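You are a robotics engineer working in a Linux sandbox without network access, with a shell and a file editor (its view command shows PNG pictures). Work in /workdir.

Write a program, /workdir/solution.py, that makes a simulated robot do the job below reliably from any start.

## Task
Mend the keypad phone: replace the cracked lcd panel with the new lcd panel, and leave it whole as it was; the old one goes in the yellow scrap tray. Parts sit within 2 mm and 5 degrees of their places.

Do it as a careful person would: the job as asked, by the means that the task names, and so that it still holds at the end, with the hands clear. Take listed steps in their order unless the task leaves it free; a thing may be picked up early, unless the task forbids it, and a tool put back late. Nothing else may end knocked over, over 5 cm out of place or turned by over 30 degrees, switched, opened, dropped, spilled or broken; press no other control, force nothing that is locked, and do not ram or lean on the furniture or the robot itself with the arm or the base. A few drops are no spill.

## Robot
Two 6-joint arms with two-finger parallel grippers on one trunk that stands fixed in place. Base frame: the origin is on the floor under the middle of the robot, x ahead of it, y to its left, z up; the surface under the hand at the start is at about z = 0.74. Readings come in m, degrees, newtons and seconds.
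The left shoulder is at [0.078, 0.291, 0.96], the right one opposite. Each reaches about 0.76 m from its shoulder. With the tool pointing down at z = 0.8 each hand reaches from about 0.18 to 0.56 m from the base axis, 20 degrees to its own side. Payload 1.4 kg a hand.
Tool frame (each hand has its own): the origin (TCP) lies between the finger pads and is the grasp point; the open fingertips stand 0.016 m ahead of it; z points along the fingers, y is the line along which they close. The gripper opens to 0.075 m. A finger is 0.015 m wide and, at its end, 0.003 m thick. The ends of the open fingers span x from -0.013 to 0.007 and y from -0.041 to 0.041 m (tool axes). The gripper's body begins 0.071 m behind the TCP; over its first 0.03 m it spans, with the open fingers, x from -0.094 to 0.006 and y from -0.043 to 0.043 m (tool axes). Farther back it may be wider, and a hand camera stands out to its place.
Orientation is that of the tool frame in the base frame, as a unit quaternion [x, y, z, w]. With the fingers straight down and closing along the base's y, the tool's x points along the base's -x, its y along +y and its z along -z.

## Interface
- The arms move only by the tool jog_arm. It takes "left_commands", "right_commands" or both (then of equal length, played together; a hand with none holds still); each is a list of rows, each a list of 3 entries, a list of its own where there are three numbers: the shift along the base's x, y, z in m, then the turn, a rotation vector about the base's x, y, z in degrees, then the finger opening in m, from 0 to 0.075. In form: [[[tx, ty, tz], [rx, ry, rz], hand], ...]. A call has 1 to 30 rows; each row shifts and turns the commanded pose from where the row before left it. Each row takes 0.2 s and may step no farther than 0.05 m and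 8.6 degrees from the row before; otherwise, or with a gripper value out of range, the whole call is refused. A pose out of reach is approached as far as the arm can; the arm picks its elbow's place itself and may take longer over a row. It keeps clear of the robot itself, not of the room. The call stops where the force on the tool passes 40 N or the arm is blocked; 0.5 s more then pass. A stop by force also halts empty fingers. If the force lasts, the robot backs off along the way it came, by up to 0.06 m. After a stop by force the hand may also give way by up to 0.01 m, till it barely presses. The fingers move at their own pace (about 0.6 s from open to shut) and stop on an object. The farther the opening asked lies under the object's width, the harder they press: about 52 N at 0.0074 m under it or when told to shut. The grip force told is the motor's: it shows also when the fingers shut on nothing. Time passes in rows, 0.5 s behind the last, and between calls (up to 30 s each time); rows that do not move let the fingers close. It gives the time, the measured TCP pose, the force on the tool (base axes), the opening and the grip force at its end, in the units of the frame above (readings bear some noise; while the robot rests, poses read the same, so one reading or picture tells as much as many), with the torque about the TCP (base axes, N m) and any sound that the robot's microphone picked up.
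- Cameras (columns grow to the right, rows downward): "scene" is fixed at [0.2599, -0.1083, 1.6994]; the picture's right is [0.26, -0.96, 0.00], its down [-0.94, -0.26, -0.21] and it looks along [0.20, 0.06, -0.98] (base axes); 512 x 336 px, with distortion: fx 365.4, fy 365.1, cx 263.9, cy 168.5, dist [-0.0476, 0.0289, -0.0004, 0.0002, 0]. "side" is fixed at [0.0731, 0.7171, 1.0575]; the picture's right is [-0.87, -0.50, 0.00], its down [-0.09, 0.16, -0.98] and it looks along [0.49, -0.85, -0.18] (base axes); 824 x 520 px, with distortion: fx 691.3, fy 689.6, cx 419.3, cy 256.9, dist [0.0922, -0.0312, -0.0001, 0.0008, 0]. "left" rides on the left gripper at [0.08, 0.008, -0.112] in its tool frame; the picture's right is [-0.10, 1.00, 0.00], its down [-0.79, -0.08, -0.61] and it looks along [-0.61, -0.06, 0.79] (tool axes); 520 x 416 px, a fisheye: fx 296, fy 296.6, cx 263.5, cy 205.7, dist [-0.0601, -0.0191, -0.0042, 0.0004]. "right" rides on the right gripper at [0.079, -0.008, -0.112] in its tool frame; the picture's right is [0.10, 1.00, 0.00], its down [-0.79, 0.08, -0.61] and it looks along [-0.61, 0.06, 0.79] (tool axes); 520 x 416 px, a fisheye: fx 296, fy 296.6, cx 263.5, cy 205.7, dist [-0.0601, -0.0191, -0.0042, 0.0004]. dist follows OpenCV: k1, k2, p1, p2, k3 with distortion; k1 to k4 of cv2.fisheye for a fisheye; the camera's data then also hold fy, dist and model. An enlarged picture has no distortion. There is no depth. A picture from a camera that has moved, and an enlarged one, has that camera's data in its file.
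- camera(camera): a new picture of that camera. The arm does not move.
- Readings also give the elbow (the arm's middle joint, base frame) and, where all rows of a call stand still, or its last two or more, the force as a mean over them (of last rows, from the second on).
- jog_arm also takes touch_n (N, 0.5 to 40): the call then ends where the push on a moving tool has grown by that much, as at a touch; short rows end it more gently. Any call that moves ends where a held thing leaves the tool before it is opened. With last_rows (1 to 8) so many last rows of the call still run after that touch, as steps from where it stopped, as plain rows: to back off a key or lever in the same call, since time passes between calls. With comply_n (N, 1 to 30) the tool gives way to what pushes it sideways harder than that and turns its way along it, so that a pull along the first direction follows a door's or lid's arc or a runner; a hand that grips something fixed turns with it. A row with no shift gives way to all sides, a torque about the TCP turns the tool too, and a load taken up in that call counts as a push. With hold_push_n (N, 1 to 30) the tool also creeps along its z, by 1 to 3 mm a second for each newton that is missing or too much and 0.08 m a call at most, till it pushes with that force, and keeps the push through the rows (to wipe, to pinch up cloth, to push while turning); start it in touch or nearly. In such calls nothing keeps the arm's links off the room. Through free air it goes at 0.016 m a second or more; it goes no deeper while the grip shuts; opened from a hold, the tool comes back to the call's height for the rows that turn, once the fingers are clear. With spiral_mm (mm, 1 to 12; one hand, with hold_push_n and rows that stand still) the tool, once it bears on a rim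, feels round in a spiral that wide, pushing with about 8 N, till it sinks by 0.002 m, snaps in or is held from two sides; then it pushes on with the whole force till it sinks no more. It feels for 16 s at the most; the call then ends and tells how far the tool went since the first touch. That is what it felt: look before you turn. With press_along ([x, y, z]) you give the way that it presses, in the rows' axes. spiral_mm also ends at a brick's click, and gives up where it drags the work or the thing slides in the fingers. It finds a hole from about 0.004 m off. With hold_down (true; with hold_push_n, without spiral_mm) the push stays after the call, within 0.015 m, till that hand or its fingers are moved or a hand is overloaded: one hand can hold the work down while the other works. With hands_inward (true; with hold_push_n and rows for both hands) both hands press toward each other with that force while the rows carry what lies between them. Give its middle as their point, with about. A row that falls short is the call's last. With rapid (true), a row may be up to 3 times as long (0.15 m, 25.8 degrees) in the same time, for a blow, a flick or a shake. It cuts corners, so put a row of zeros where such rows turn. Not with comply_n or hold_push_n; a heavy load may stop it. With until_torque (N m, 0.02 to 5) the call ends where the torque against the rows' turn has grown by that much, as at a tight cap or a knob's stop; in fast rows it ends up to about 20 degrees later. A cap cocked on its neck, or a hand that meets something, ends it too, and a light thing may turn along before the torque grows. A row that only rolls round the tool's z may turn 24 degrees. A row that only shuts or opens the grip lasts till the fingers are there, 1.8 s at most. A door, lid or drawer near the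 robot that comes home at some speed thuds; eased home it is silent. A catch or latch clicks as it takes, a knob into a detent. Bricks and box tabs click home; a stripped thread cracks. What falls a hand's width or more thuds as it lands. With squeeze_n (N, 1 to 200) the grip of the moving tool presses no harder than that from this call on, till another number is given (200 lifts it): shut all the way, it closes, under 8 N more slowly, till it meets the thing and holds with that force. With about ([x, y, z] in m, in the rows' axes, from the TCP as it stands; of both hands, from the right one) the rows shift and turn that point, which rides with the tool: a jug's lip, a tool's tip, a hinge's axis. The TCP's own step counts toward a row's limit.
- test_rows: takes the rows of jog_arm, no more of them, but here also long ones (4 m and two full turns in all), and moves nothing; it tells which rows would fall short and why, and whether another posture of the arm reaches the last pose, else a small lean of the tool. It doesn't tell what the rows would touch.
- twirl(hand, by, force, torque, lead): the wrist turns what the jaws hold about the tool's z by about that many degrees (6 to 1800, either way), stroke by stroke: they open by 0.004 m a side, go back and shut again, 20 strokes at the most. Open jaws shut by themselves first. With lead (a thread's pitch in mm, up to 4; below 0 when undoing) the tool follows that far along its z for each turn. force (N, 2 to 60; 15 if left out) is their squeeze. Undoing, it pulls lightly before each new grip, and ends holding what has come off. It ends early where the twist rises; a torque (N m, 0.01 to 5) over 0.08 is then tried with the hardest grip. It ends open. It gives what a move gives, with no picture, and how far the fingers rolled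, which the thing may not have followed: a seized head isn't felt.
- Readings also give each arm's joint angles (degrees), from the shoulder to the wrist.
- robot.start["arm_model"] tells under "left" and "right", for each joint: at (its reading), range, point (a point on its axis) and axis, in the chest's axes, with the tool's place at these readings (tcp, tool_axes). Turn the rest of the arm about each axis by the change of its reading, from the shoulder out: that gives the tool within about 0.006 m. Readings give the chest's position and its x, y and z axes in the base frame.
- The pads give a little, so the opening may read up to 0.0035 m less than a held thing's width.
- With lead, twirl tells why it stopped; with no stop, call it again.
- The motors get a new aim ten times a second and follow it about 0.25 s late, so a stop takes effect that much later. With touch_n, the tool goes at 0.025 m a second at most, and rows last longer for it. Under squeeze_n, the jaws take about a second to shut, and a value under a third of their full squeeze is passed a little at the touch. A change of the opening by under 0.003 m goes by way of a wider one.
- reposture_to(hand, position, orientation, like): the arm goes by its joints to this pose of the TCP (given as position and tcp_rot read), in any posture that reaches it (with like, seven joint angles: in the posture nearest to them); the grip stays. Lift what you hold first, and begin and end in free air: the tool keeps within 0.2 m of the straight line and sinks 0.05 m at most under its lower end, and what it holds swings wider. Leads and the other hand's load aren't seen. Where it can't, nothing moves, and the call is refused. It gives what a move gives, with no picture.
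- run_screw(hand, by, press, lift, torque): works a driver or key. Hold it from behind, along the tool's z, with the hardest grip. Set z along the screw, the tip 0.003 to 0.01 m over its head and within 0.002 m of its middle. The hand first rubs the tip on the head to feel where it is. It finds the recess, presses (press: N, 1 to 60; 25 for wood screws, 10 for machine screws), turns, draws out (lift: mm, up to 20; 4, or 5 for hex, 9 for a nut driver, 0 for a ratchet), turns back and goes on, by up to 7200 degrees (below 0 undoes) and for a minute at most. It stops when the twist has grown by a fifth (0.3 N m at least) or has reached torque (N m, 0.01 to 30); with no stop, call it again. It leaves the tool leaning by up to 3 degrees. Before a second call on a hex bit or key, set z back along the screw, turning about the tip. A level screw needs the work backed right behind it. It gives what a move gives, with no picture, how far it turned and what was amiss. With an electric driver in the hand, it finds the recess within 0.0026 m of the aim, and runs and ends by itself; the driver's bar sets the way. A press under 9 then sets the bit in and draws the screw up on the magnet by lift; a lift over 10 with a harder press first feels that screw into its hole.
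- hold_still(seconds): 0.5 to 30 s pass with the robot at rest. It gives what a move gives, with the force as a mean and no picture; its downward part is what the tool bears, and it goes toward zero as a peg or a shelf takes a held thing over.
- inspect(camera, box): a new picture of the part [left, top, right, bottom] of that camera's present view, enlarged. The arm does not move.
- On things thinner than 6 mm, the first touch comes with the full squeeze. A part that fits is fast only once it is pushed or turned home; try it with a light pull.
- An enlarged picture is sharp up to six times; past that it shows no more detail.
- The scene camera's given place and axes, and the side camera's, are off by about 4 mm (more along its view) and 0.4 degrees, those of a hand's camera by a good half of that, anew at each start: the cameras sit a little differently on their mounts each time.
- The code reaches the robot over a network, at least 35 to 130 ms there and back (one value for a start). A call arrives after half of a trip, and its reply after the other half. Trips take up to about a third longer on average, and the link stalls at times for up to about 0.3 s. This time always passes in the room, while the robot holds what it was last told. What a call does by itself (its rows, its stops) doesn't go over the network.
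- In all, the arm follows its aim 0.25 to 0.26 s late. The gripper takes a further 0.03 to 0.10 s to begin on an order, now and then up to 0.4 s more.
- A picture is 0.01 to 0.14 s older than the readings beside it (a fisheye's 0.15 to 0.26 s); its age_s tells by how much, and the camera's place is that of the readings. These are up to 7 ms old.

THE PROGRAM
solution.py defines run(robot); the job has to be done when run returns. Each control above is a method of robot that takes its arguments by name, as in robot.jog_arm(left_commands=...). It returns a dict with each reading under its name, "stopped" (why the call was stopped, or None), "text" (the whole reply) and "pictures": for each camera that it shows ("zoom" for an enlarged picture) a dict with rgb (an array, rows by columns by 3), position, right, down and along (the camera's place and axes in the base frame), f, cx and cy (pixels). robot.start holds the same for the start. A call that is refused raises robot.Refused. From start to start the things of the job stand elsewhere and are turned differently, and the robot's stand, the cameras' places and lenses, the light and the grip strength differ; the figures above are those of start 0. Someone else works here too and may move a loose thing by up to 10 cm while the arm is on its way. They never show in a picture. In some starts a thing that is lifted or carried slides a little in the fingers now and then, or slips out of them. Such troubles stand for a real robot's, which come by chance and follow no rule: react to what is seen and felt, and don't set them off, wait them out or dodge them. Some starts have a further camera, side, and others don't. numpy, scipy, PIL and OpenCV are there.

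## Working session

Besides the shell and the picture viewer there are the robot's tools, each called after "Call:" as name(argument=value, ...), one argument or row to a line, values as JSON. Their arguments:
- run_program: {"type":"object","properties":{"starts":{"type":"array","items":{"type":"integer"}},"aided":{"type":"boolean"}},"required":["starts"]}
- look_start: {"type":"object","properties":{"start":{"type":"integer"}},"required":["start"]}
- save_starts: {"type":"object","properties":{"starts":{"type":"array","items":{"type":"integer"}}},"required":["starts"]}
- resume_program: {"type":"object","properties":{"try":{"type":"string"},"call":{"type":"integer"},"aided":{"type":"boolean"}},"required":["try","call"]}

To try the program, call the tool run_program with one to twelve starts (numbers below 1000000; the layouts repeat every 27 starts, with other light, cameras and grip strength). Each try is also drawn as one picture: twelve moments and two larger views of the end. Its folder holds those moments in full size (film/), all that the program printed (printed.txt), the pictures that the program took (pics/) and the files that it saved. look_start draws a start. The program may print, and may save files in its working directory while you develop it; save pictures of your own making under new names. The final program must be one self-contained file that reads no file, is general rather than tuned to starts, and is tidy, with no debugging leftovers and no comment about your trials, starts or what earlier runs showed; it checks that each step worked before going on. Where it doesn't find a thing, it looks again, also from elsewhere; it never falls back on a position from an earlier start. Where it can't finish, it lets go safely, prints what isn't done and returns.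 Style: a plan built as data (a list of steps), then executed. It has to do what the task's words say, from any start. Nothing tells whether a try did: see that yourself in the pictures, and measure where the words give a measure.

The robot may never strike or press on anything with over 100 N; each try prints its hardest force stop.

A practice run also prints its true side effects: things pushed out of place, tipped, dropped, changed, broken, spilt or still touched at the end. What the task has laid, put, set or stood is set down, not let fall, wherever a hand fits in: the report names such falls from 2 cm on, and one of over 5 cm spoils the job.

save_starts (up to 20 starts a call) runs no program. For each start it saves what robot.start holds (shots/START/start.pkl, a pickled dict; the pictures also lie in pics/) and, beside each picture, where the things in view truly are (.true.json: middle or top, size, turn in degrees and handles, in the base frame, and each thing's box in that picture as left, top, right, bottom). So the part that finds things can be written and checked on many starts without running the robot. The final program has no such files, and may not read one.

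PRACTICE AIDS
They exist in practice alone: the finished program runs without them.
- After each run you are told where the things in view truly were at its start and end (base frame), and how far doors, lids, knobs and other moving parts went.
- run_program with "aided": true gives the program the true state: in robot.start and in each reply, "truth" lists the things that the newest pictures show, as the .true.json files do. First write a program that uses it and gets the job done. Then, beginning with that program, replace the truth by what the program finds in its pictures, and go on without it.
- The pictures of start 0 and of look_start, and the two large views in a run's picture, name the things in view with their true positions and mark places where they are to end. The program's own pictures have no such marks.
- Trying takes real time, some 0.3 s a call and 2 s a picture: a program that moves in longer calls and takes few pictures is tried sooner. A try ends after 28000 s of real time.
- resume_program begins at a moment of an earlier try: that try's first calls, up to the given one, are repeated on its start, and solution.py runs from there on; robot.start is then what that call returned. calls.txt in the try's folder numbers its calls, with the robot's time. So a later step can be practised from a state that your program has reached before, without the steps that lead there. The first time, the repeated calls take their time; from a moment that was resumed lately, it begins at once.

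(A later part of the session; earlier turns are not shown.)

View /workdir/runs/070_start87/film.png

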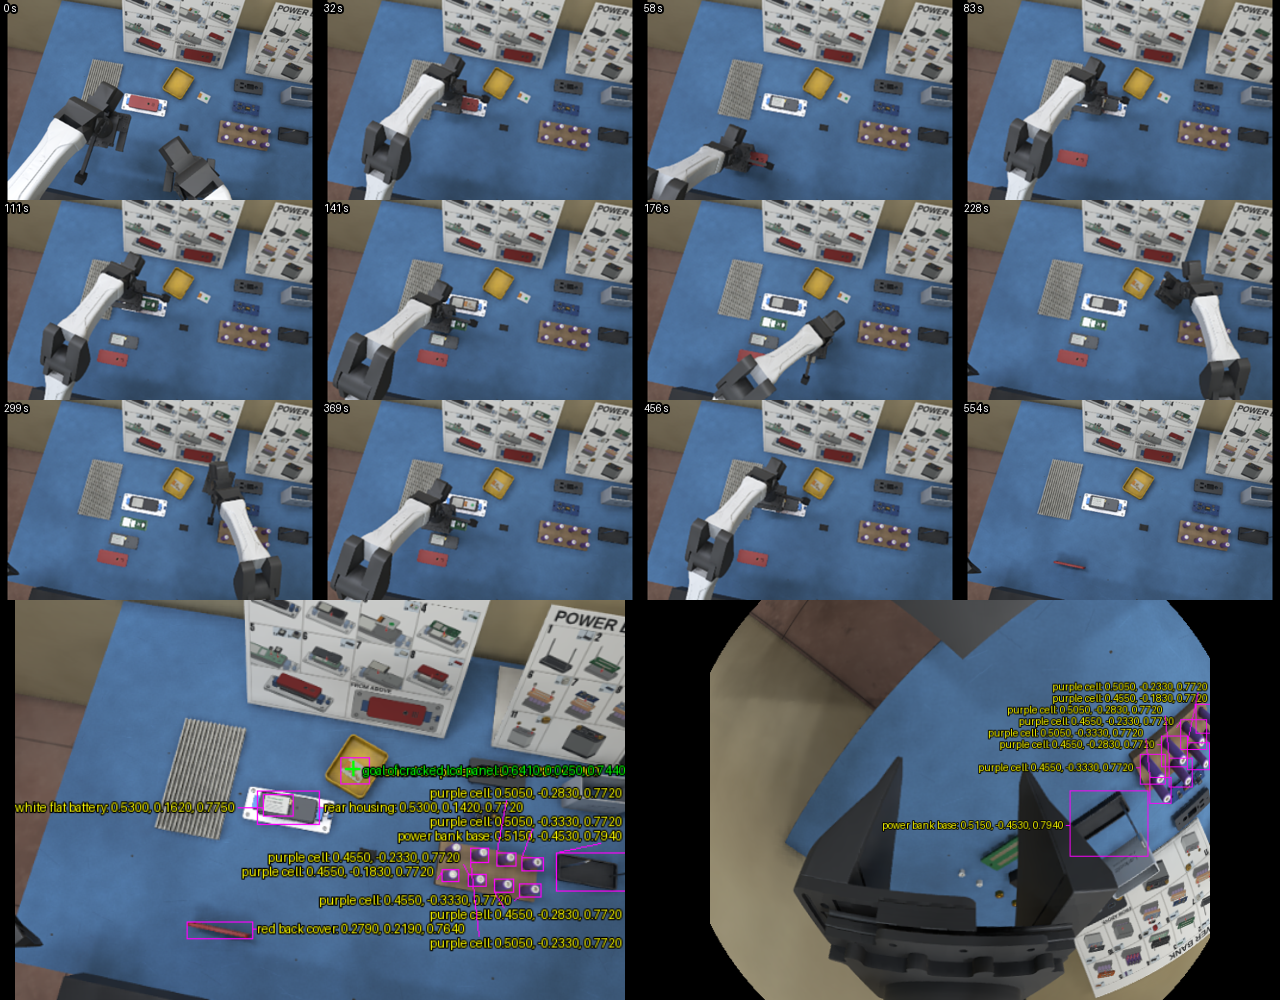

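```bash
cd /workdir; wc -l src/*.py; cat src/g_job.py
```

```text
    6 src/0_head.py
   86 src/a_geom.py
  254 src/b_vision.py
   65 src/c_shapes.py
  314 src/d_arm.py
   94 src/e_bench.py
   81 src/f_parts.py
  763 src/g_job.py
   14 src/z_run.py
 1677 total
# ---------------------------------------------------------------- the job

FREE_Z = BENCH_Z + 105
CARRY_Z = BENCH_Z + 49
HEADROOM = 16
PINCH = 9  # how far under a part's width the fingers are told to go
WHOLE_PHONE = HOLDER + COVER.shape.at(COVER.seat)
HELD_DOUBT = (0.5, 1, 0.4, 3, 1.5, 1)
RIDER_DOUBT = (0.3, 0.3, 0.2, 0.2, 0.2, 0.2)
SYNC_DOUBT = (10, 10, 10, 0.25, 0.3, 0.3)


def grip_pose(grip, height=0.0):
    """The tip's pose in a part's frame, with the fingers' lowest corner at that height."""
    azimuth, lean, along = (*grip, 0)[:3]
    return pointing((0, along, height + 5.5 * abs(np.sin(np.radians(lean)))), azimuth, lean)


def apart(first, second):
    return np.linalg.norm((first - second)[:2, 3])


def best_of(options, merit, enough):
    """The first option whose merit is enough, or else the best."""
    rated = []
    for option in options:
        rated.append((merit(option), option))
        if rated[-1][0] >= enough:
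            break
    return max(rated, key=lambda each: each[0])[1]


def is_new(picture, pose):
    """Whether the panel at that pose bears the green dot, which may be pale with glare."""
    dot, face = (np.median(np.log1p(picture.sample(picture.project(rim.at(pose).points)[None])[0]) @ (-1, 1, 0))
                 for rim in (circle(0, -10.5, 3, 3), rectangle((-12, 12), (-20, 6), 3)))
    return dot - face > 0.06


def on_bench(pose):
    return shift(z=BENCH_Z - pose[2, 3]) @ level(pose)


def tumbled(part, pose):
    """Poses round the given one, turned, tipped and raised, in which a fallen part may lie."""
    tips = [spin(*angles) for angles in ((0, 0), (0, 12), (0, -12), (0, 28), (0, -28), (10, 0), (-10, 0))]
    return [guess @ shift(z=-part.corners(tip)[:, 2].min()) @ tip for guess in about(on_bench(pose), (0, -8, 8, -16, 16), (0, 9, 19, 29)) for tip in tips]


@dataclass
class Load:
    arm: Arm
    part: Part
    grip: tuple
    held: np.ndarray  # the part's pose in the tip's frame

    @property
    def pose(self):
        return self.arm.tip @ self.held

    def tip_for(self, pose):
        return pose @ inverse(self.held)


class Job:
    def __init__(self, robot):
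        self.robot = robot
        self.arms = [Arm(robot, side) for side in ("left", "right")]
        self.scene = Picture(robot.start["pictures"]["scene"])
        self.poses, self.parked = {}, set()
        self.astray = {}  # the parts that fell or that the fingers missed, and about where
        self.bare = self.strange = None  # the cells where the bench is free, and those where something may stand tall
        self.misses = []  # (thing, pose) where a close look did not show it
        self.balks = []  # (part, pose, arm, grip) of the picks that failed since the last good one
        self.in_place = {}  # for each small loose part, whether the last look showed it in its place
        self.load = None

    # ------------------------------------------------------------ moving about

    def heights(self, but=None):
        """How high things stand over the bench, cell by cell."""
        heights = np.where(self.strange, 70.0, 6.0 * ~self.bare)
        for thing, pose in self.poses.items():
            heights[under(thing.corners(pose, 6 if isinstance(thing, Part) else 12))] = 0
        for thing, pose in self.poses.items():
            for box in thing.shape.boxes if thing is not but else ():
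                points = carry(pose, corners(*box))
                heights = np.maximum(heights, under(points) * (points[:, 2].max() - BENCH_Z))
        return heights

    def travel(self, arm, goal):
        """Takes the hand to goal: high up when it is empty, and no higher than it must with a load."""
        for other in self.arms:
            if other is not arm:
                self.park(other)
        self.parked.discard(arm.side)
        if not self.load:
            return arm.go(arm.raised(arm.tip, FREE_Z), arm.raised(goal, FREE_Z), arm.raised(goal, 0), pace=35)
        poses, heights, lifts = [arm.tip, *(pose for pose, _ in arm.way(arm.tip, arm.joints, goal, 12))], self.heights(), []
        for pose in poses:
            reach = self.load.part.corners(pose @ self.load.held, (22, 16))
            lowest = min(self.load.part.corners(pose @ self.load.held)[:, 2].min(), pose[2, 3])
            lifts.append(min(heights[under(reach)].max(initial=0) + HEADROOM + BENCH_Z, CARRY_Z) - lowest + pose[2, 3])
        arm.go(*(arm.raised(shift(z=max(lifts[max(i - 1, 0):i + 2]) - pose[2, 3]) @ pose, 0) for i, pose in enumerate(poses)), arm.raised(goal, 0), pace=14)

    def park(self, arm):
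        """Takes the hand out of the scene camera's view of the bench."""
        def clearance(tip):
            sight = tip[:3, 3] + (0, 0, 190) - self.scene.pose[:3, 3]
            return np.linalg.norm(self.scene.pose[:3, 3] + sight * (BENCH_Z - self.scene.pose[2, 3]) / sight[2] - GRID.mean((0, 1)))

        if arm.side not in self.parked:
            places = (pointing(arm.shoulder * (1, 1, 0) + turn((0, 0, swing)) @ (210, 0, BENCH_Z + 200), 180 + swing, 0)
                      for swing in np.sign(arm.shoulder[1]) * np.array((50, 70, 90)))
            arm.go(arm.raised(arm.tip, FREE_Z), best_of(places, clearance, 400), pace=40)
            self.parked.add(arm.side)

    def look_out(self, arm, place):
        """Brings the hand to where its camera has a clear view of that place."""
        toward = arm.bearing(place) + 180
        self.travel(arm, pointing((*place[:2], BENCH_Z + 130) + turn((0, 0, toward)) @ (80, 0, 0), toward, -20))

    # ------------------------------------------------------------ looking

    def scene_zoom(self, points, margin=0):
        return Picture(self.robot.inspect(camera="scene", box=self.scene.box_round(points, margin))["pictures"]["zoom"])

    def outlooks(self):
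        """Views of the bench, first the scene camera's and then the hands': (pictures, what hides, how to enlarge)."""
        for arm in self.arms:
            self.park(arm)
        yield [self.scene_zoom(corners((x, y, BENCH_Z), (x + 270, y + 350, BENCH_Z))) for x in (180, 450) for y in (-270, 80)], (), self.scene_zoom
        for arm, (ahead, inward) in itertools.product(self.arms, ((480, 200), (330, 280), (330, 50), (520, 0))):
            self.look_out(arm, arm.shoulder + (ahead, -inward * np.sign(arm.shoulder[1]), 0))
            yield [arm.look()], arm.blocks(), arm.look

    def search(self, *things):
        """Finds things anywhere on the bench."""
        things = [thing for thing in things if thing not in self.poses]
        for pictures, blocks, enlarge in self.outlooks() if things else ():
            if not blocks:
                colours = TopView(pictures).colours
                self.bare = cv2.medianBlur(colours["bench"].astype(np.uint8), 7) > 0
                self.strange = cv2.medianBlur((colours["bench"] | colours["dark"] | colours["pale"]).astype(np.uint8), 7) == 0
            for thing in things:
                view = TopView(pictures, thing.size[2], blocks)
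                own = [patch for patch in thing.pattern if patch[1][0] <= thing.size[0] / 2]
                spots = view.spots(own, self.astray[thing]) if thing in self.astray else []
                self.pick_out(thing, spots + view.spots(thing.pattern), enlarge, blocks)
            things = [thing for thing in things if thing not in self.poses]
            if not things:
                return
        if things:
            self.poses.update({thing: self.seat_of(thing) for thing in things if isinstance(thing, Part) and PHONE in self.poses})
            raise Trouble("did not find the " + ", the ".join(thing.name for thing in things))

    def pick_out(self, thing, spots, enlarge, blocks):
        """Of the spots where its colours show, takes the one that has the thing's outline too."""
        misses = [pose for missed, pose in self.misses if missed is thing]
        best = 0.7 - 0.03 * len(misses)
        for score, pose in spots:
            if score < 0.4 or best > 0.82:
                continue
            trace("search", thing.name, score, pose[:3, 3], heading(pose))
            if thing is not TRAY:
                picture = enlarge(thing.corners(pose), 10)
                shape, doubt = (WHOLE_PHONE, (30, 30, 0.1, 0.05, 0.05, 15)) if thing is PHONE else (thing.shape, (30, 30, 15, 10, 10, 15))
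                fit = locate(picture, shape, about(pose, (0, -6, 6, -13, 13, -20, 20)), 14, blocks, doubt, keep=6)
                snap("found", picture, fit=fit.pose, guess=pose, **({} if thing is PHONE else dict(part=thing.name)))
                trace("  outline", fit.share, fit.pose[:3, 3], heading(fit.pose), tilt(fit.pose))
                score, pose = (score + min(fit.share, 1.9 * fit.count / len(shape.outline.points))) / 2, level(fit.pose)
                if pose[2, 3] < BENCH_Z + 16:
                    sight = picture.pose[:3, 3] - pose[:3, 3]
                    pose = shift(*sight * (BENCH_Z - pose[2, 3]) / sight[2]) @ pose
                score *= thing not in PANELS or is_new(picture, fit.pose) == (thing is NEW_PANEL)
            score -= 0.1 * sum(apart(pose, miss) < 15 for miss in misses)
            if score > best:
                best, self.poses[thing] = score, pose

    def seat_of(self, part):
        return self.poses[PHONE] @ part.seat

    def at_phone(self, part):
        return isinstance(part, Part) and part in self.poses and apart(self.poses[part], self.seat_of(part)) < 15

    def blocks(self, arm):
        """What hides the bench from the hand's camera."""
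        return arm.blocks() + (self.load.part.shape.blocks(self.load.pose) if self.load else [])

    def look_at_phone(self, arm, span, shape=None):
        """A picture of the phone, by which the arm's readings are corrected."""
        holder = self.poses[PHONE]
        picture = arm.look(PHONE.corners(holder), 1.3 * span)
        inside = [part for part in PARTS if self.at_phone(part)]
        shape = shape or (HOLDER if set(inside) - set(PANELS) else HOLDER + OPEN_FRONT)
        shape = shape.behind(part.shape.at(shift(*carry(inverse(holder), self.poses[part][:3, 3]))) for part in inside)
        fit = locate(picture, shape, [holder], span, self.blocks(arm), LOOSE if span > 20 else SYNC_DOUBT)
        if fit.share < 0.8:
            bent = [arm.tip @ inverse(arm.actual(arm.joints + WRIST * angle)[0]) @ holder for angle in (0, -4, 4, -8, 8)]
            wide = locate(picture, shape, [guess for pose in bent for guess in about(pose, (0, -4, 4), (0, -8, 8))], 35, self.blocks(arm), keep=12, enough=0.8)
            trace("  wide", fit.share, fit.count, wide.share, wide.count)
            fit = max(fit, wide, key=lambda each: each.count)
        tip = arm.tip
        snap("phone", picture, tip=tip, width=arm.width, fit=fit.pose)
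        if fit.share < 0.6:
            raise Trouble(f"the {arm.side} hand's camera does not make out the holder")
        arm.is_really_at(holder @ inverse(fit.pose) @ tip)
        trace("  sync", arm.side, fit.share, fit.count, gap(arm.tip, tip))
        picture.pose = arm.tip @ arm.mount
        return picture

    def see(self, arm, part, span=6):
        """Measures a thing that lies about where it is thought to be."""
        pose = self.poses[part]
        if self.at_phone(part):
            picture = self.look_at_phone(arm, span)
            if part.size[1] < 60:
                picture = arm.look(part.corners(pose), 20)
            fit = max((refit(picture, part.shape, guess, self.blocks(arm), (3, 3, 1, 2, 1, 3), 8) for guess in (self.seat_of(part), pose)),
                      key=lambda each: each.share)
        elif part is TRAY:
            picture = arm.look(part.corners(pose), 2 * span)
            fit = cover_patch(picture, "yellow", part.shape.outline.points, pose, span)
        else:
            picture = arm.look(part.corners(pose), 2 * span)
            guesses = about(pose, (0, -7, 7), (0, 7)) if span > 8 else [pose]
            fit = locate(picture, part.shape, guesses, span, self.blocks(arm), (30, 30, 8, 5, 5, 15), keep=6)
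        if part is not TRAY and fit.share < 0.72:
            trace("  poor", fit.share, fit.pose[:3, 3])
            wide = arm.look(part.corners(pose, 30))
            found = locate(wide, part.shape, tumbled(part, pose), 30, self.blocks(arm), keep=16)
            snap("wide", wide, tip=arm.tip, width=arm.width, fit=found.pose, part=part.name, guess=pose)
            trace("  wide", found.share, found.count, found.pose[:3, 3])
            if found.share > fit.share:
                picture, fit = wide, found
        snap("see", picture, tip=arm.tip, width=arm.width, fit=fit.pose, part=part.name, guess=pose)
        trace("  see", part.name, fit.share, fit.count, "moved", gap(fit.pose, pose), "at", fit.pose[:3, 3], "tilt", tilt(fit.pose), "seat", gap(fit.pose, self.seat_of(part)) if self.at_phone(part) else "")
        mistaken = part in PANELS and not self.at_phone(part) and is_new(picture, fit.pose) != (part is NEW_PANEL)
        if fit.share < (0.85 if part is TRAY else 0.68) or mistaken:
            self.misses.append((part, self.poses.pop(part)))
            raise Trouble(f"the {part.name} is not where it was")
        self.poses[part] = fit.pose
        for name, outline in getattr(part, "riders", ()):
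            self.in_place[name] = track(picture, Shape(outline), fit.pose, (5, 3, 2), self.blocks(arm), RIDER_DOUBT).share > 0.5
            trace2("  rider", name, self.in_place[name])

    def see_load(self):
        """Measures how the part sits in the fingers."""
        arm, part, pose = self.load.arm, self.load.part, self.load.pose
        if arm.width < part.width(self.load.grip) - 5:
            raise Trouble(f"the {part.name} has left the fingers")
        picture = arm.look(part.corners(pose), 16)
        fit = refit(picture, part.shape, pose, arm.blocks(), HELD_DOUBT, 12)
        snap("load", picture, tip=arm.tip, width=arm.width, fit=fit.pose, part=part.name, guess=pose)
        trace("  load", part.name, fit.share, fit.count, "w", arm.width, "moved", gap(fit.pose, pose), "held", gap(inverse(fit.pose) @ arm.tip, grip_pose((270, 0))))
        if fit.share < 0.55:
            raise Trouble(f"the {part.name} does not sit right in the fingers")
        self.load.held = inverse(arm.tip) @ fit.pose

    # ------------------------------------------------------------ choosing hand, grip and place

    def free_spot(self, part, wish):
        """The pose nearest to wish, and turned like it, where the bench has room for the part and the fingers."""
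        taken = ~self.bare
        for thing, pose in self.poses.items():
            if thing is not part:
                taken = taken | under(thing.corners(pose))
        middle = np.array(taken.shape) // 2
        kernel = under(part.corners(frame(GRID[tuple(middle)], wish[:3, :3]), (22, 12)))
< truncated lines 281-463 >
....grip(arm.width + spare)
        arm.rise(30, 6)

    def set_down(self, pose):
        arm, part = self.load.arm, self.load.part
        trace("SET DOWN", part.name, pose[:3, 3], "n", self.robot.n)
        self.travel(arm, arm.over(self.load.tip_for(pose), 22))
        self.see_load()
        goal = self.load.tip_for(pose)
        arm.settle(arm.over(goal, 8), (4, 4, 2.5, 1.5, 1.5, 4))
        if apart(arm.tip, goal) > 25:
            raise Trouble(f"the {arm.side} hand does not get to where the {part.name} is to lie")
        arm.land(arm.tip[2, 3] - goal[2, 3], beyond=20)
        arm.ease()
        self.let_go(10)
        self.poses[part] = on_bench(self.poses[part])

    def misplacement(self, part, pose):
        """How far a part's corners lie beside its seat, and how high each of them lies over it."""
        errors = part.corners(inverse(self.poses[PHONE]) @ pose) - part.corners(part.seat)
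        trace("  home?", errors[::2].ravel())
        return np.abs(errors[:, :2]).max(), errors[:, 2]

    def seated(self, part):
        """Whether a look shows the part down in its seat."""
        if not self.at_phone(part):
            return False
        _, arm, grip = self.best_way(part, self.seat_of(part), part.grips, lambda *_: self.seat_of(part))
        view = shift(z=30) @ self.seat_of(part) @ grip_pose(grip)
        if np.linalg.norm(gap(view, arm.tip)) > 20:
            self.travel(arm, view)
        self.see(arm, part, 12)
        return self.is_down(part)

    def is_down(self, part):
        beside, heights = self.misplacement(part, self.poses[part])
        return max(beside, heights.max()) < (2.0 if self.has_caught else 1.3)

    @property
    def has_caught(self):
        """Whether, since the last pick, catches were heard to take more often than to let go."""
        return sum(arm.heard.count("snap") - arm.heard.count("pop") for arm in self.arms) > 0

    def bring_home(self, effort):
        """One try at putting the held part into its seat; effort scales the pushes across the holder."""
        arm, part = self.load.arm, self.load.part
        touch = self.seat_of(part) @ part.lead
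        within = np.array((0.6, 0.6, 1.0, 0.6, 0.6, 0.4))
        self.see_load()
        held = self.load.held
        for _ in range(6):
            self.look_at_phone(arm, 6)
            goal = arm.over(touch @ inverse(held), 3)
            trace("  seat", gap(arm.tip @ held, self.seat_of(part)))
            if self.has_caught or (np.abs(arm.off(goal, held[:3, 3])[0]) < 1.3 * within).all():
                break
            arm.settle(goal, within, held[:3, 3], tries=7)
            trace("  lined", arm.off(goal, held[:3, 3])[0], "n", self.robot.n)
        arm.land(3, 2)
        arm.bear([(*self.poses[PHONE][:3, :3] @ (effort * x, y, z), roll) for x, y, z, roll in part.pushes])
        if self.has_caught:
            return True
        unloaded = arm.errors
        try:
            self.see_load()
            self.look_at_phone(arm, 6)
            beside, heights = self.misplacement(part, self.load.pose)
        finally:
            arm.assume(unloaded)
        return beside < part.play and heights.mean() < 1.3

    # ------------------------------------------------------------ after a mishap

    def regain(self):
        if any(arm.stopped for arm in self.arms):
            for arm in self.arms:
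                arm.regain()

    def free_hands(self):
        """What is still held is set down on the bench, and the hands come up."""
        if self.load:
            arm, part = self.load.arm, self.load.part
            self.astray[part] = self.load.pose
            arm.grip(part.width(self.load.grip) - PINCH)
            if arm.width > part.width(self.load.grip) - 5:
                arm.rise(12)
                self.set_down(self.aside(part, arm, self.load.grip))
            self.load = None
        for arm in self.arms:
            if arm.side not in self.parked:
                arm.grip(min(max(arm.width + 8, 40), 75))
                arm.go(arm.raised(arm.tip, CARRY_Z), pace=8)

    def withdraw(self):
        """Ends the work early. A part that cannot be taken to a free spot is set down where it is."""
        def lower():
            if self.load:
                self.load.arm.land(0, beyond=120)
                self.load.arm.ease()
                self.let_go(10)

        for action in (self.free_hands, self.free_hands, lower, self.finish):
            try:
                self.regain()
                action()
            except Exception as trouble:
                print(f"drawing back: {trouble}")

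    def shove(self, part):
        """Pushes a part that the fingers cannot get round along the bench; a push off its middle makes it veer."""
        pose, heights, plans = on_bench(self.poses[part]), self.heights(part), []
        for side, veer in itertools.product((0, 90, 180, 270), (0, -1, 1)):
            behind = spin(z=side) @ shift(-part.width((side + 90, 0)) / 2 - 13, -0.28 * veer * part.width((side, 0)))
            end = pose @ spin(z=side) @ shift(42, 12 * veer) @ spin(z=10 * veer - side)
            way = (pose @ spin(z=side + 10 * veer))[:3, 0]
            rammed = np.minimum(heights, 16)[under(part.corners(end, 3)) & ~under(part.corners(pose, 3))].mean()
            crowding = min(self.crowding(part, end, grip, heights, 7) for grip in part.loose_grips[:4])
            clutter = np.minimum(heights, 16)[under(part.corners(end, 10))].mean()
            for arm, roll in itertools.product(self.arms, (0, -90, 90)):
                start = behind @ grip_pose((roll, 0))
                merit = self.room(arm, pose @ start, heights) - self.clash(pose @ start, 0, 4, heights)
                plans.append((merit - 3 * rammed - 0.5 * min(crowding, 8) - 2 * clutter, arm, start, way, end))
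        merit, arm, start, way, self.astray[part] = max(plans, key=lambda plan: plan[0])
        trace("SHOVE", part.name, merit, arm.side, start[:3, 3], heading(start), way, "n", self.robot.n)
        arm.opening = 30
        self.travel(arm, shift(z=40) @ pose @ start)
        self.see(arm, part, 16)
        start, arm.opening = on_bench(self.poses.pop(part)) @ start, 2
        arm.go(shift(z=20) @ start, pace=10)
        arm.settle(arm.over(start, 12), (2, 2, 3, 2, 2, 5))
        arm.land(12, 1.5, beyond=12)
        arm.go(shift(z=-4) @ arm.tip, shift(*way * 60 - (0, 0, 4)) @ arm.tip, pace=4)
        arm.go(shift(*(0, 0, 15) - way * 10) @ arm.tip, pace=4)

    def draw_nearer(self, part):
        """If a panel lies too far off to be gripped squarely, pinches it askew and slides it toward a shoulder."""
        pose, heights, plans = on_bench(self.poses[part]), self.heights(part), []
        arm = min(self.arms, key=lambda each: apart(pose, frame(each.shoulder)))
        if part not in PANELS or self.at_phone(part) or max(arm.posture(pose @ grip_pose(grip, 10))[1] for grip in part.loose_grips) > -2:
            return
        toward = arm.bearing(pose[:3, 3]) + 180
        square = 90 * round((toward - heading(pose)) / 90)
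        for skew, veer, lean in itertools.product((0, -12, 12, -24, 24), (0, -20, 20, -40, 40), (-36, -42, -47)):
            in_part, way = spin(z=square + skew) @ shift(-4) @ grip_pose((0, lean)), turn((0, 0, toward + veer)) @ (65, 0, 0)
            swept = under(np.r_[part.corners(pose, 10), part.corners(shift(*way) @ pose, 16)])
            merit = min(self.room(arm, shift(*way * share) @ pose @ in_part, heights) for share in (0, 0.5, 1))
            merit -= self.clash(pose @ in_part, 35, 68, heights) + 3 * np.minimum(heights, 16)[swept].mean()
            plans.append((merit - abs(skew) / 10 - abs(veer) / 100, in_part, way))
        merit, in_part, way = max(plans, key=lambda plan: plan[0])
        trace("DRAW", part.name, merit, arm.side, heading(in_part), in_part[2, 2], way, "n", self.robot.n)
        arm.opening = 64
        self.travel(arm, shift(z=30) @ pose @ in_part)
        self.see(arm, part, 25)
        start = on_bench(self.poses.pop(part)) @ in_part
        arm.go(shift(z=20) @ start, pace=10)
        arm.settle(arm.over(start, 12), (2, 3, 3, 1.5, 3, 4))
        trace("  lined", arm.off(arm.over(start, 12))[0])
        arm.land(12, 3, beyond=16)
        arm.grip(20, squeeze_n=10)
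        trace("  pinched", arm.width)
        arm.go(shift(z=-3) @ arm.tip, shift(*way - (0, 0, 3)) @ arm.tip, pace=4)
        trace("  drawn", arm.tip[:3, 3], arm.width, arm.reply[arm.side + "_contact_force"])
        arm.land(0, 2, beyond=16)
        arm.ease()
        arm.grip(64)
        arm.rise(25)
        self.search(part)

    def tidy(self, part):
        """Sees to it that a part lies in its seat, or flat on the bench with room for the fingers."""
        def best_way():
            return self.best_way(part, self.poses[part], part.grips + part.loose_grips, lambda *_: self.poses[part])

        for _ in range(4):
            self.search(TRAY, part)
            if part is OLD_PANEL and self.scrapped(part):
                return
            self.draw_nearer(part)
            _, arm, grip = best_way()
            arm.opening = 75
            self.travel(arm, shift(z=45) @ level(self.poses[part]) @ grip_pose(grip))
            self.see(arm, part, 20)
            pose, (_, arm, grip) = self.poses[part], best_way()
            crowding, later = (self.crowding(part, pose, grip, self.heights(part), hold.spare) for hold in (self.hold(part), part.loose))
            flat = tilt(pose) < 4 and pose[2, 3] < BENCH_Z + 4 and len(self.balked(part, pose)) < 2
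            trace("TIDY", part.name, carry(inverse(self.poses[PHONE]), pose[:3, 3]), turn_of(pose), arm.side, grip, "crowding", crowding, "n", self.robot.n)
            if self.at_phone(part) and self.is_down(part) or flat and later < 1 and grip in part.grips + ANY_WAY:
                return
            if crowding < 1 and len(self.balked(part, pose)) < 2 or part.corners(pose)[:, 2].min() > BENCH_Z + 9:
                self.pick(part, arm, grip)
                return self.set_down(self.aside(part, arm, grip))
            self.shove(part)
        self.search(part)

    def recover(self):
        self.regain()
        self.free_hands()
        for part in PARTS:
            if part in self.astray:
                self.tidy(part)
                self.astray.pop(part, None)

    # ------------------------------------------------------------ the plan's steps

    def prepare(self):
        for arm in self.arms:
            self.park(arm)
            if not arm.find_fingers():
                raise Trouble(f"the {arm.side} hand's camera does not make out the fingers")
        self.search(PHONE, TRAY, NEW_PANEL)
        for part in (COVER, HOUSING, BOARD, OLD_PANEL):
            self.poses[part] = self.seat_of(part)
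        for arm in self.arms[::-1]:
            self.look_out(arm, self.poses[PHONE][:3, 3])
            self.look_at_phone(arm, 30, WHOLE_PHONE)

    def set_aside(self, part):
        self.search(part)
        if self.at_phone(part):
            self.fetch(part, lambda arm, grip: self.aside(part, arm, grip))
            arm = self.load.arm
            self.set_down(self.aside(part, arm, self.load.grip))
            self.see(arm, part, 12)
        if part is COVER and self.poses[part][2, 3] > BENCH_Z + 4.5:
            self.snap_on(part)
            raise Trouble(f"the {HOUSING.name} came off with the {part.name}")

    def scrap(self, part):
        self.search(TRAY, part)
        if not self.scrapped(part):
            self.fetch(part, self.in_tray)
            arm, grip = self.load.arm, self.load.grip
            self.travel(arm, shift(z=CARRY_Z - BENCH_Z) @ self.load.tip_for(self.in_tray(arm, grip)))
            self.see(arm, TRAY, 20)
            self.set_down(self.in_tray(arm, grip, 24))
            del self.poses[TRAY], self.poses[part]
            self.search(TRAY, part)
        if not self.scrapped(part):
            raise Trouble(f"the {part.name} does not lie in the tray")

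    def scrapped(self, part):
        return (np.abs(carry(inverse(self.poses[TRAY]), self.poses[part][:3, 3])[:2]) < (29, 39)).all()

    def fit(self, part):
        self.search(part)
        if self.seated(part):
            return
        seat = self.seat_of(part)
        self.fetch(part, lambda *_: seat, for_phone=True)
        arm = self.load.arm
        if carry(inverse(self.load.pose), arm.tip[:3, 3])[2] < -1.8:
            raise Trouble(f"the {part.name} sits too deep in the fingers")
        trace("FIT", part.name, "n", self.robot.n)
        self.travel(arm, shift(z=20) @ self.load.tip_for(seat))
        for effort in (1, 1.3, 1.6, 1.6):
            if self.bring_home(effort):
                break
            arm.go(shift(z=10) @ arm.tip, pace=3)
        else:
            raise Trouble(f"the {part.name} does not go into its seat")
        self.let_go(6 if part is NEW_PANEL else 14)
        self.poses[part] = seat
        if not self.seated(part):
            raise Trouble(f"the {part.name} is not down in its seat")

    def snap_on(self, part):
        """Fits a part with catches; as long as they are not heard to hold, presses on it with the shut fingers."""
        self.fit(part)
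        _, arm, grip = self.best_way(part, self.seat_of(part), part.grips, lambda *_: self.seat_of(part))
        for along in (6, -30, 30):
            if self.has_caught:
                return
            goal = self.seat_of(part) @ grip_pose((*grip, along), part.size[2])
            arm.opening = 4
            arm.go(shift(z=15) @ goal, pace=8)
            arm.settle(arm.over(goal, 5), (3, 3, 1.5, 2, 2, 5))
            arm.land(5)
            arm.bear(PRESS)
            arm.opening = 60
            arm.rise(25)
            if not self.seated(part):
                raise Trouble(f"the {part.name} does not stay shut")

    def finish(self):
        for arm in self.arms:
            self.park(arm)


PLAN = (("find the phone, the scrap tray and the new panel", Job.prepare),
        ("take off the cover", Job.set_aside, COVER),
        ("take off the rear housing", Job.set_aside, HOUSING),
        ("take out the board", Job.set_aside, BOARD),
        ("put the cracked panel in the scrap tray", Job.scrap, OLD_PANEL),
        ("fit the new panel", Job.fit, NEW_PANEL),
        ("put the board back", Job.fit, BOARD),
        ("snap the rear housing on", Job.snap_on, HOUSING),
        ("snap the cover on", Job.snap_on, COVER),
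        ("draw the hands clear", Job.finish))
TRIES = 7


def carry_out(job, title, action, *things):
    for attempt in range(TRIES):
        try:
            if attempt:
                job.recover()
            action(job, *things)
            return True
        except Exception as trouble:
            print(f"{title}: {trouble}")
            trace("TROUBLE" if isinstance(trouble, Trouble) else "CRASH " + __import__("traceback").format_exc(), title, trouble, "n", job.robot.n)
    return False
```

```bash
cd /workdir; cat src/e_bench.py src/f_parts.py
```

```text
# ---------------------------------------------------------------- the bench from above, by colour

BENCH_Z = 740.0
CELL = 2.0
GRID = np.stack(np.meshgrid(np.arange(160, 740, CELL), np.arange(-320, 440, CELL), [BENCH_Z], indexing="ij"), -1)[:, :, 0]
BENCH_RGB = np.array([0.28, 0.43, 0.60], np.float32)
# Hue (degrees), saturation and value ranges in a picture balanced on the bench's blue.
COLOURS = {"bench": ((190, 230), (0.3, 1), (0.25, 0.9)), "red": ((-25, 14), (0.35, 1), (0.2, 9)),
           "orange": ((10, 40), (0.28, 1), (0.15, 9)), "yellow": ((32, 62), (0.45, 1), (0.2, 9)),
           "green": ((100, 175), (0.25, 1), (0.1, 9)), "pale": ((-180, 180), (0, 0.3), (0.3, 9)),
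           "white": ((-180, 180), (0, 0.3), (0.6, 9)), "grey": ((-180, 180), (0, 0.35), (0, 0.6)),
           "dark": ((-180, 180), (0, 0.75), (0, 0.42))}


def colours_in(picture, rgb):
    """For each colour, which of these samples from the picture have it."""
    blue = picture.rgb[picture.rgb[..., 2] > 1.15 * picture.rgb[..., 0] + 15]
    gain = BENCH_RGB / np.median(blue, axis=0) if len(blue) > 500 else np.float32(1 / 255)
    hue, saturation, value = np.moveaxis(cv2.cvtColor(rgb * gain, cv2.COLOR_RGB2HSV), 2, 0)
    return {name: ((hue - h[0]) % 360 <= h[1] - h[0]) & (s[0] <= saturation) & (saturation <= s[1]) & (v[0] <= value) & (value <= v[1])
            for name, (h, s, v) in COLOURS.items()}


def colours_at(picture, points):
    return colours_in(picture, picture.sample(picture.project(points.reshape(-1, 3)).reshape(*points.shape[:2], 2)))


def cover_patch(picture, colour, points, pose, span):
    """The level pose near pose at which the hull of a thing's points covers its colour and no bench, and how well it does."""
    colours = colours_in(picture, picture.rgb[::3, ::3])
    votes = colours[colour].astype(int) - colours["bench"]

    def covered(trial):
        hull = cv2.convexHull((picture.project(carry(trial, points)) * 16 / 3).astype(np.int32))
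        return cv2.fillConvexPoly(np.zeros(votes.shape, np.uint8), hull, 1, shift=4) > 0

    for step in np.geomspace(span / 2, 0.5, 16):
        trials = [pose @ shift(x, y) @ spin(z=angle) for x, y, angle in itertools.product((0, -step, step), repeat=3)]
        pose = max(trials, key=lambda trial: votes[covered(trial)].sum())
    inside = covered(pose)
    return Fit(pose, votes[inside].sum() / max(colours[colour].sum(), 0.2 * inside.sum(), 1))


class TopView:
    """What pictures show on a level plane over the bench, cell by cell."""

    def __init__(self, pictures, height=0.0, blocks=()):
        self.known = np.zeros(GRID.shape[:2], bool)
        self.colours = {name: self.known for name in COLOURS}
        points = (GRID + (0, 0, height)).reshape(-1, 3)
        for picture in pictures:
            eye = picture.pose[:3, 3]
            steep = np.hypot(*(points - eye)[:, :2].T) < 1.8 * (eye[2] - points[:, 2])
            shown = steep & picture.holds(picture.project(points), 0)
            shown[shown] = ~screened(eye, points[shown], blocks)
            fresh = shown.reshape(self.known.shape) & ~self.known
            self.colours = {name: self.colours[name] | (has & fresh)
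                            for name, has in colours_at(picture, points.reshape(GRID.shape)).items()}
            self.known = self.known | fresh

    def spots(self, pattern, near=None, keep=3):
        """The level poses, anywhere or near a pose, at which a pattern of (colours, half size, centre) patches fits best, with their scores."""
        reach = int(max(np.hypot(*np.add(half, np.abs(centre))) for _, half, centre in pattern) / CELL) + 1
        cells = np.stack(np.meshgrid(*2 * [np.arange(-reach, reach + 1) * CELL], indexing="ij"), -1)
        layers = [(np.any([self.colours[name] for name in names.split()], axis=0) + 0.4 * ~self.known).astype(np.float32)
                  for names, _, _ in pattern]
        angles, scores = np.arange(0, 360, 7.5), []
        for angle in angles:
            own, covered, score, total = cells @ turn((0, 0, angle))[:2, :2], False, 0.0, 0.0
            for layer, (_, half, centre) in zip(layers, pattern):
                inside = (np.abs(own - centre) <= half).all(2)
                kernel, covered = (inside & ~covered).astype(np.float32), covered | inside
                weight = float(kernel.sum()) ** 0.3
                match = cv2.filter2D(layer, -1, kernel / kernel.sum(), borderType=cv2.BORDER_CONSTANT)
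                score, total = score + weight * np.log(0.05 + 0.95 * match), total + weight
            scores.append(np.exp(score / total))
        best, turns = np.max(scores, axis=0), angles[np.argmax(scores, axis=0)]
        if near is not None:
            best = best * (np.linalg.norm(GRID[..., :2] - near[:2, 3], axis=2) < 120)
        peaks = np.flatnonzero(best >= cv2.dilate(best, np.ones((21, 21))))
        return [(best.flat[peak], frame(GRID.reshape(-1, 3)[peak], turn((0, 0, turns.flat[peak]))))
                for peak in peaks[np.argsort(-best.flat[peaks])[:keep]]]


def cells_of(points):
    return tuple(np.clip(np.round((points - GRID[0, 0])[:, :2] / CELL).astype(int), 0, np.subtract(GRID.shape[:2], 1)).T)


def under(points):
    """The cells under the hull of some points."""
    hull = cv2.convexHull(np.round((points - GRID[0, 0])[:, 1::-1] / CELL).astype(np.int32))
    return cv2.fillConvexPoly(np.zeros(GRID.shape[:2], np.uint8), hull, 1) > 0


# ---------------------------------------------------------------- the things of the job

@dataclass(eq=False)
class Thing:
    name: str
    size: tuple
    pattern: list  # (colours, half size, centre) patches as seen from above; the earlier ones cover the later
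    shape: Shape = None

    def corners(self, pose, margin=0):
        half = np.divide(self.size[:2], 2) + margin
        return carry(pose, corners((*-half, 0), (*half, self.size[2])))


@dataclass
class Hold:
    """How the fingers come to a part."""
    height: float  # of the fingertips over the part's underside
    spare: float  # opening beyond the part's width
    lands: bool  # whether the fingertips are set on what lies beside the part
    snug: float = None  # a smaller spare for that, where it is a narrow ledge


@dataclass(eq=False)
class Part(Thing):
    seat: np.ndarray = None  # its place in the holder's frame
    play: float = 1.3  # how far its corners may lie beside that place
    squeeze: float = 25.0
    give: float = 0.4  # how much less than its width the opening reads
    in_phone: Hold = None
    loose: Hold = None
    grips: tuple = ()  # (azimuth, lean, y) of the hand in the part's frame that suit the phone, the best first
    loose_grips: tuple = ()  # further ones for moves that keep away from the phone
    lead: np.ndarray = None  # where, from its seat, it first touches the phone on its way in
    riders: tuple = ()  # (name, outline) of the small parts that lie loose on it
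    pushes: tuple = ()  # (force along the holder's x, y, z in N, roll in degrees) that bring it home from there

    def width(self, grip):
        return self.size[1 if grip[0] % 180 == 0 else 0]


def wiggle(down, side, roll, count=8):
    angles = np.arange(count) * 2 * np.pi / count
    return tuple((side * np.cos(angle), side * np.sin(angle), -down, roll * np.sin(2 * angle)) for angle in angles)


PRESS = tuple((0, 0, -down, 0) for down in (8, 13, 18, 18, 12, 6))
MIDDLE = (0, 0)
PHONE = Thing("phone", (68, 176, 34), [("dark pale", (3, 3), (0, -19)), ("red", (24, 57), MIDDLE),
                                      ("pale dark bench", (34, 88), MIDDLE), ("bench", (60, 110), MIDDLE)], HOLDER)
TRAY = Thing("scrap tray", (90, 110, 24), [("yellow orange pale", (30, 30), MIDDLE), ("yellow", (45, 55), MIDDLE), ("bench dark", (53, 63), MIDDLE)],
             TRAY_SHAPE)
TRAY_FLOOR = 4.0
OVER_PHONE = ((270, 0), (270, 5), (270, 10), (270, 14))
ANY_WAY = ((270, 0), (90, 0), (270, -15), (90, -15))
OFF_CENTRE = ((270, 0, 28), (270, 0, -28), (90, 0, 28), (90, 0, -28))
COVER = Part("cover", (48, 114, 5.55), [("dark pale", (3, 3), (0, -19)), ("red", (24, 57), MIDDLE), ("bench dark", (40, 73), MIDDLE)], COVER_SHAPE,
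             seat=shift(z=34), in_phone=Hold(2, 27, False), loose=Hold(0, 14, True), grips=OVER_PHONE,
             loose_grips=ANY_WAY + OFF_CENTRE, lead=shift(z=2.5), pushes=wiggle(4, 2.5, 1) + PRESS)
HOUSING = replace(COVER, name="rear housing", size=(48, 114, 11.2), shape=HOUSING_SHAPE, seat=shift(z=27), in_phone=Hold(2, 27, False),
                  riders=(("battery", BATTERY),), pattern=[("white", (16, 22), (0, 22)), ("grey", (24, 57), MIDDLE), ("bench", (40, 73), MIDDLE)])
BOARD = Part("board", (42.4, 108.8, 3), [("pale dark red orange", (16, 14), (0, 29)), ("pale dark red orange", (11, 9), (0, -38)),
                                         ("green", (21, 54), MIDDLE), ("bench dark pale", (28, 61), MIDDLE)], BOARD_SHAPE,
             seat=shift(z=28.5), squeeze=22, give=1.4, in_phone=Hold(-1.2, 18, True, 3.6), loose=Hold(0, 10, True),
             grips=((270, 0, -2), (270, 5, -5), (270, 10, -8), (270, 14, -8)), loose_grips=ANY_WAY, lead=shift(z=3),
             riders=(("loudspeaker", LOUDSPEAKER), ("camera module", CAMERA_MODULE)), pushes=wiggle(2, 2.5, 1) + ((0, 0, -3, 0),))
FLEX = ("orange red", (9, 5), (0, 17))
ROUND_PANEL = ("bench dark yellow", (23, 28), MIDDLE), ("bench yellow", (42, 48), MIDDLE)
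NEW_PANEL = Part("new panel", (35, 46, 3.1), [("green", (4, 4), (0, -10.5)), FLEX, ("pale", (17.5, 23), MIDDLE), *ROUND_PANEL],
                 PANEL_SHAPE + GREEN_DOT, seat=shift(0, -23.88, 25.45), play=0.6, give=1.0, in_phone=Hold(0, 9, True), loose=Hold(0, 14, True),
                 grips=((270, 5), (270, 9), (270, 13), (270, 17)),
                 loose_grips=tuple((azimuth, lean) for lean in (0, -15, -25, -35, -42) for azimuth in (270, 90, 180, 0)),
                 lead=shift(1.7, 1.7, 2.0) @ spin(2.3, -2.2, 0),
                 pushes=tuple((-1.5 * side, -side, -down, roll) for side, down, roll in (
                     (1, 1, 0), (1.5, 1, 0), (2, 1, 0), (2.5, 1, 0), (2.5, 1, 0), (2.5, 2.5, 0), (2.5, 3.5, 0.8), (2.5, 3.5, 1.5), (2.5, 3.5, 0),
                     (2.5, 4.5, -0.8), (2.5, 4.5, -1.5), (2.5, 4.5, 0), (2.5, 5.5, 0.8), (2.5, 5.5, 1.5), (2.5, 5.5, 0), (2.5, 6, -1.5), (2.5, 6, 0))))
OLD_PANEL = replace(NEW_PANEL, name="cracked panel", shape=PANEL_SHAPE,
                    pattern=[FLEX, ("pale orange", (4, 4), (0, -10.5)), ("pale orange", (17.5, 23), MIDDLE), *ROUND_PANEL])
PANELS = (OLD_PANEL, NEW_PANEL)
PARTS = (*PANELS, BOARD, HOUSING, COVER)
```

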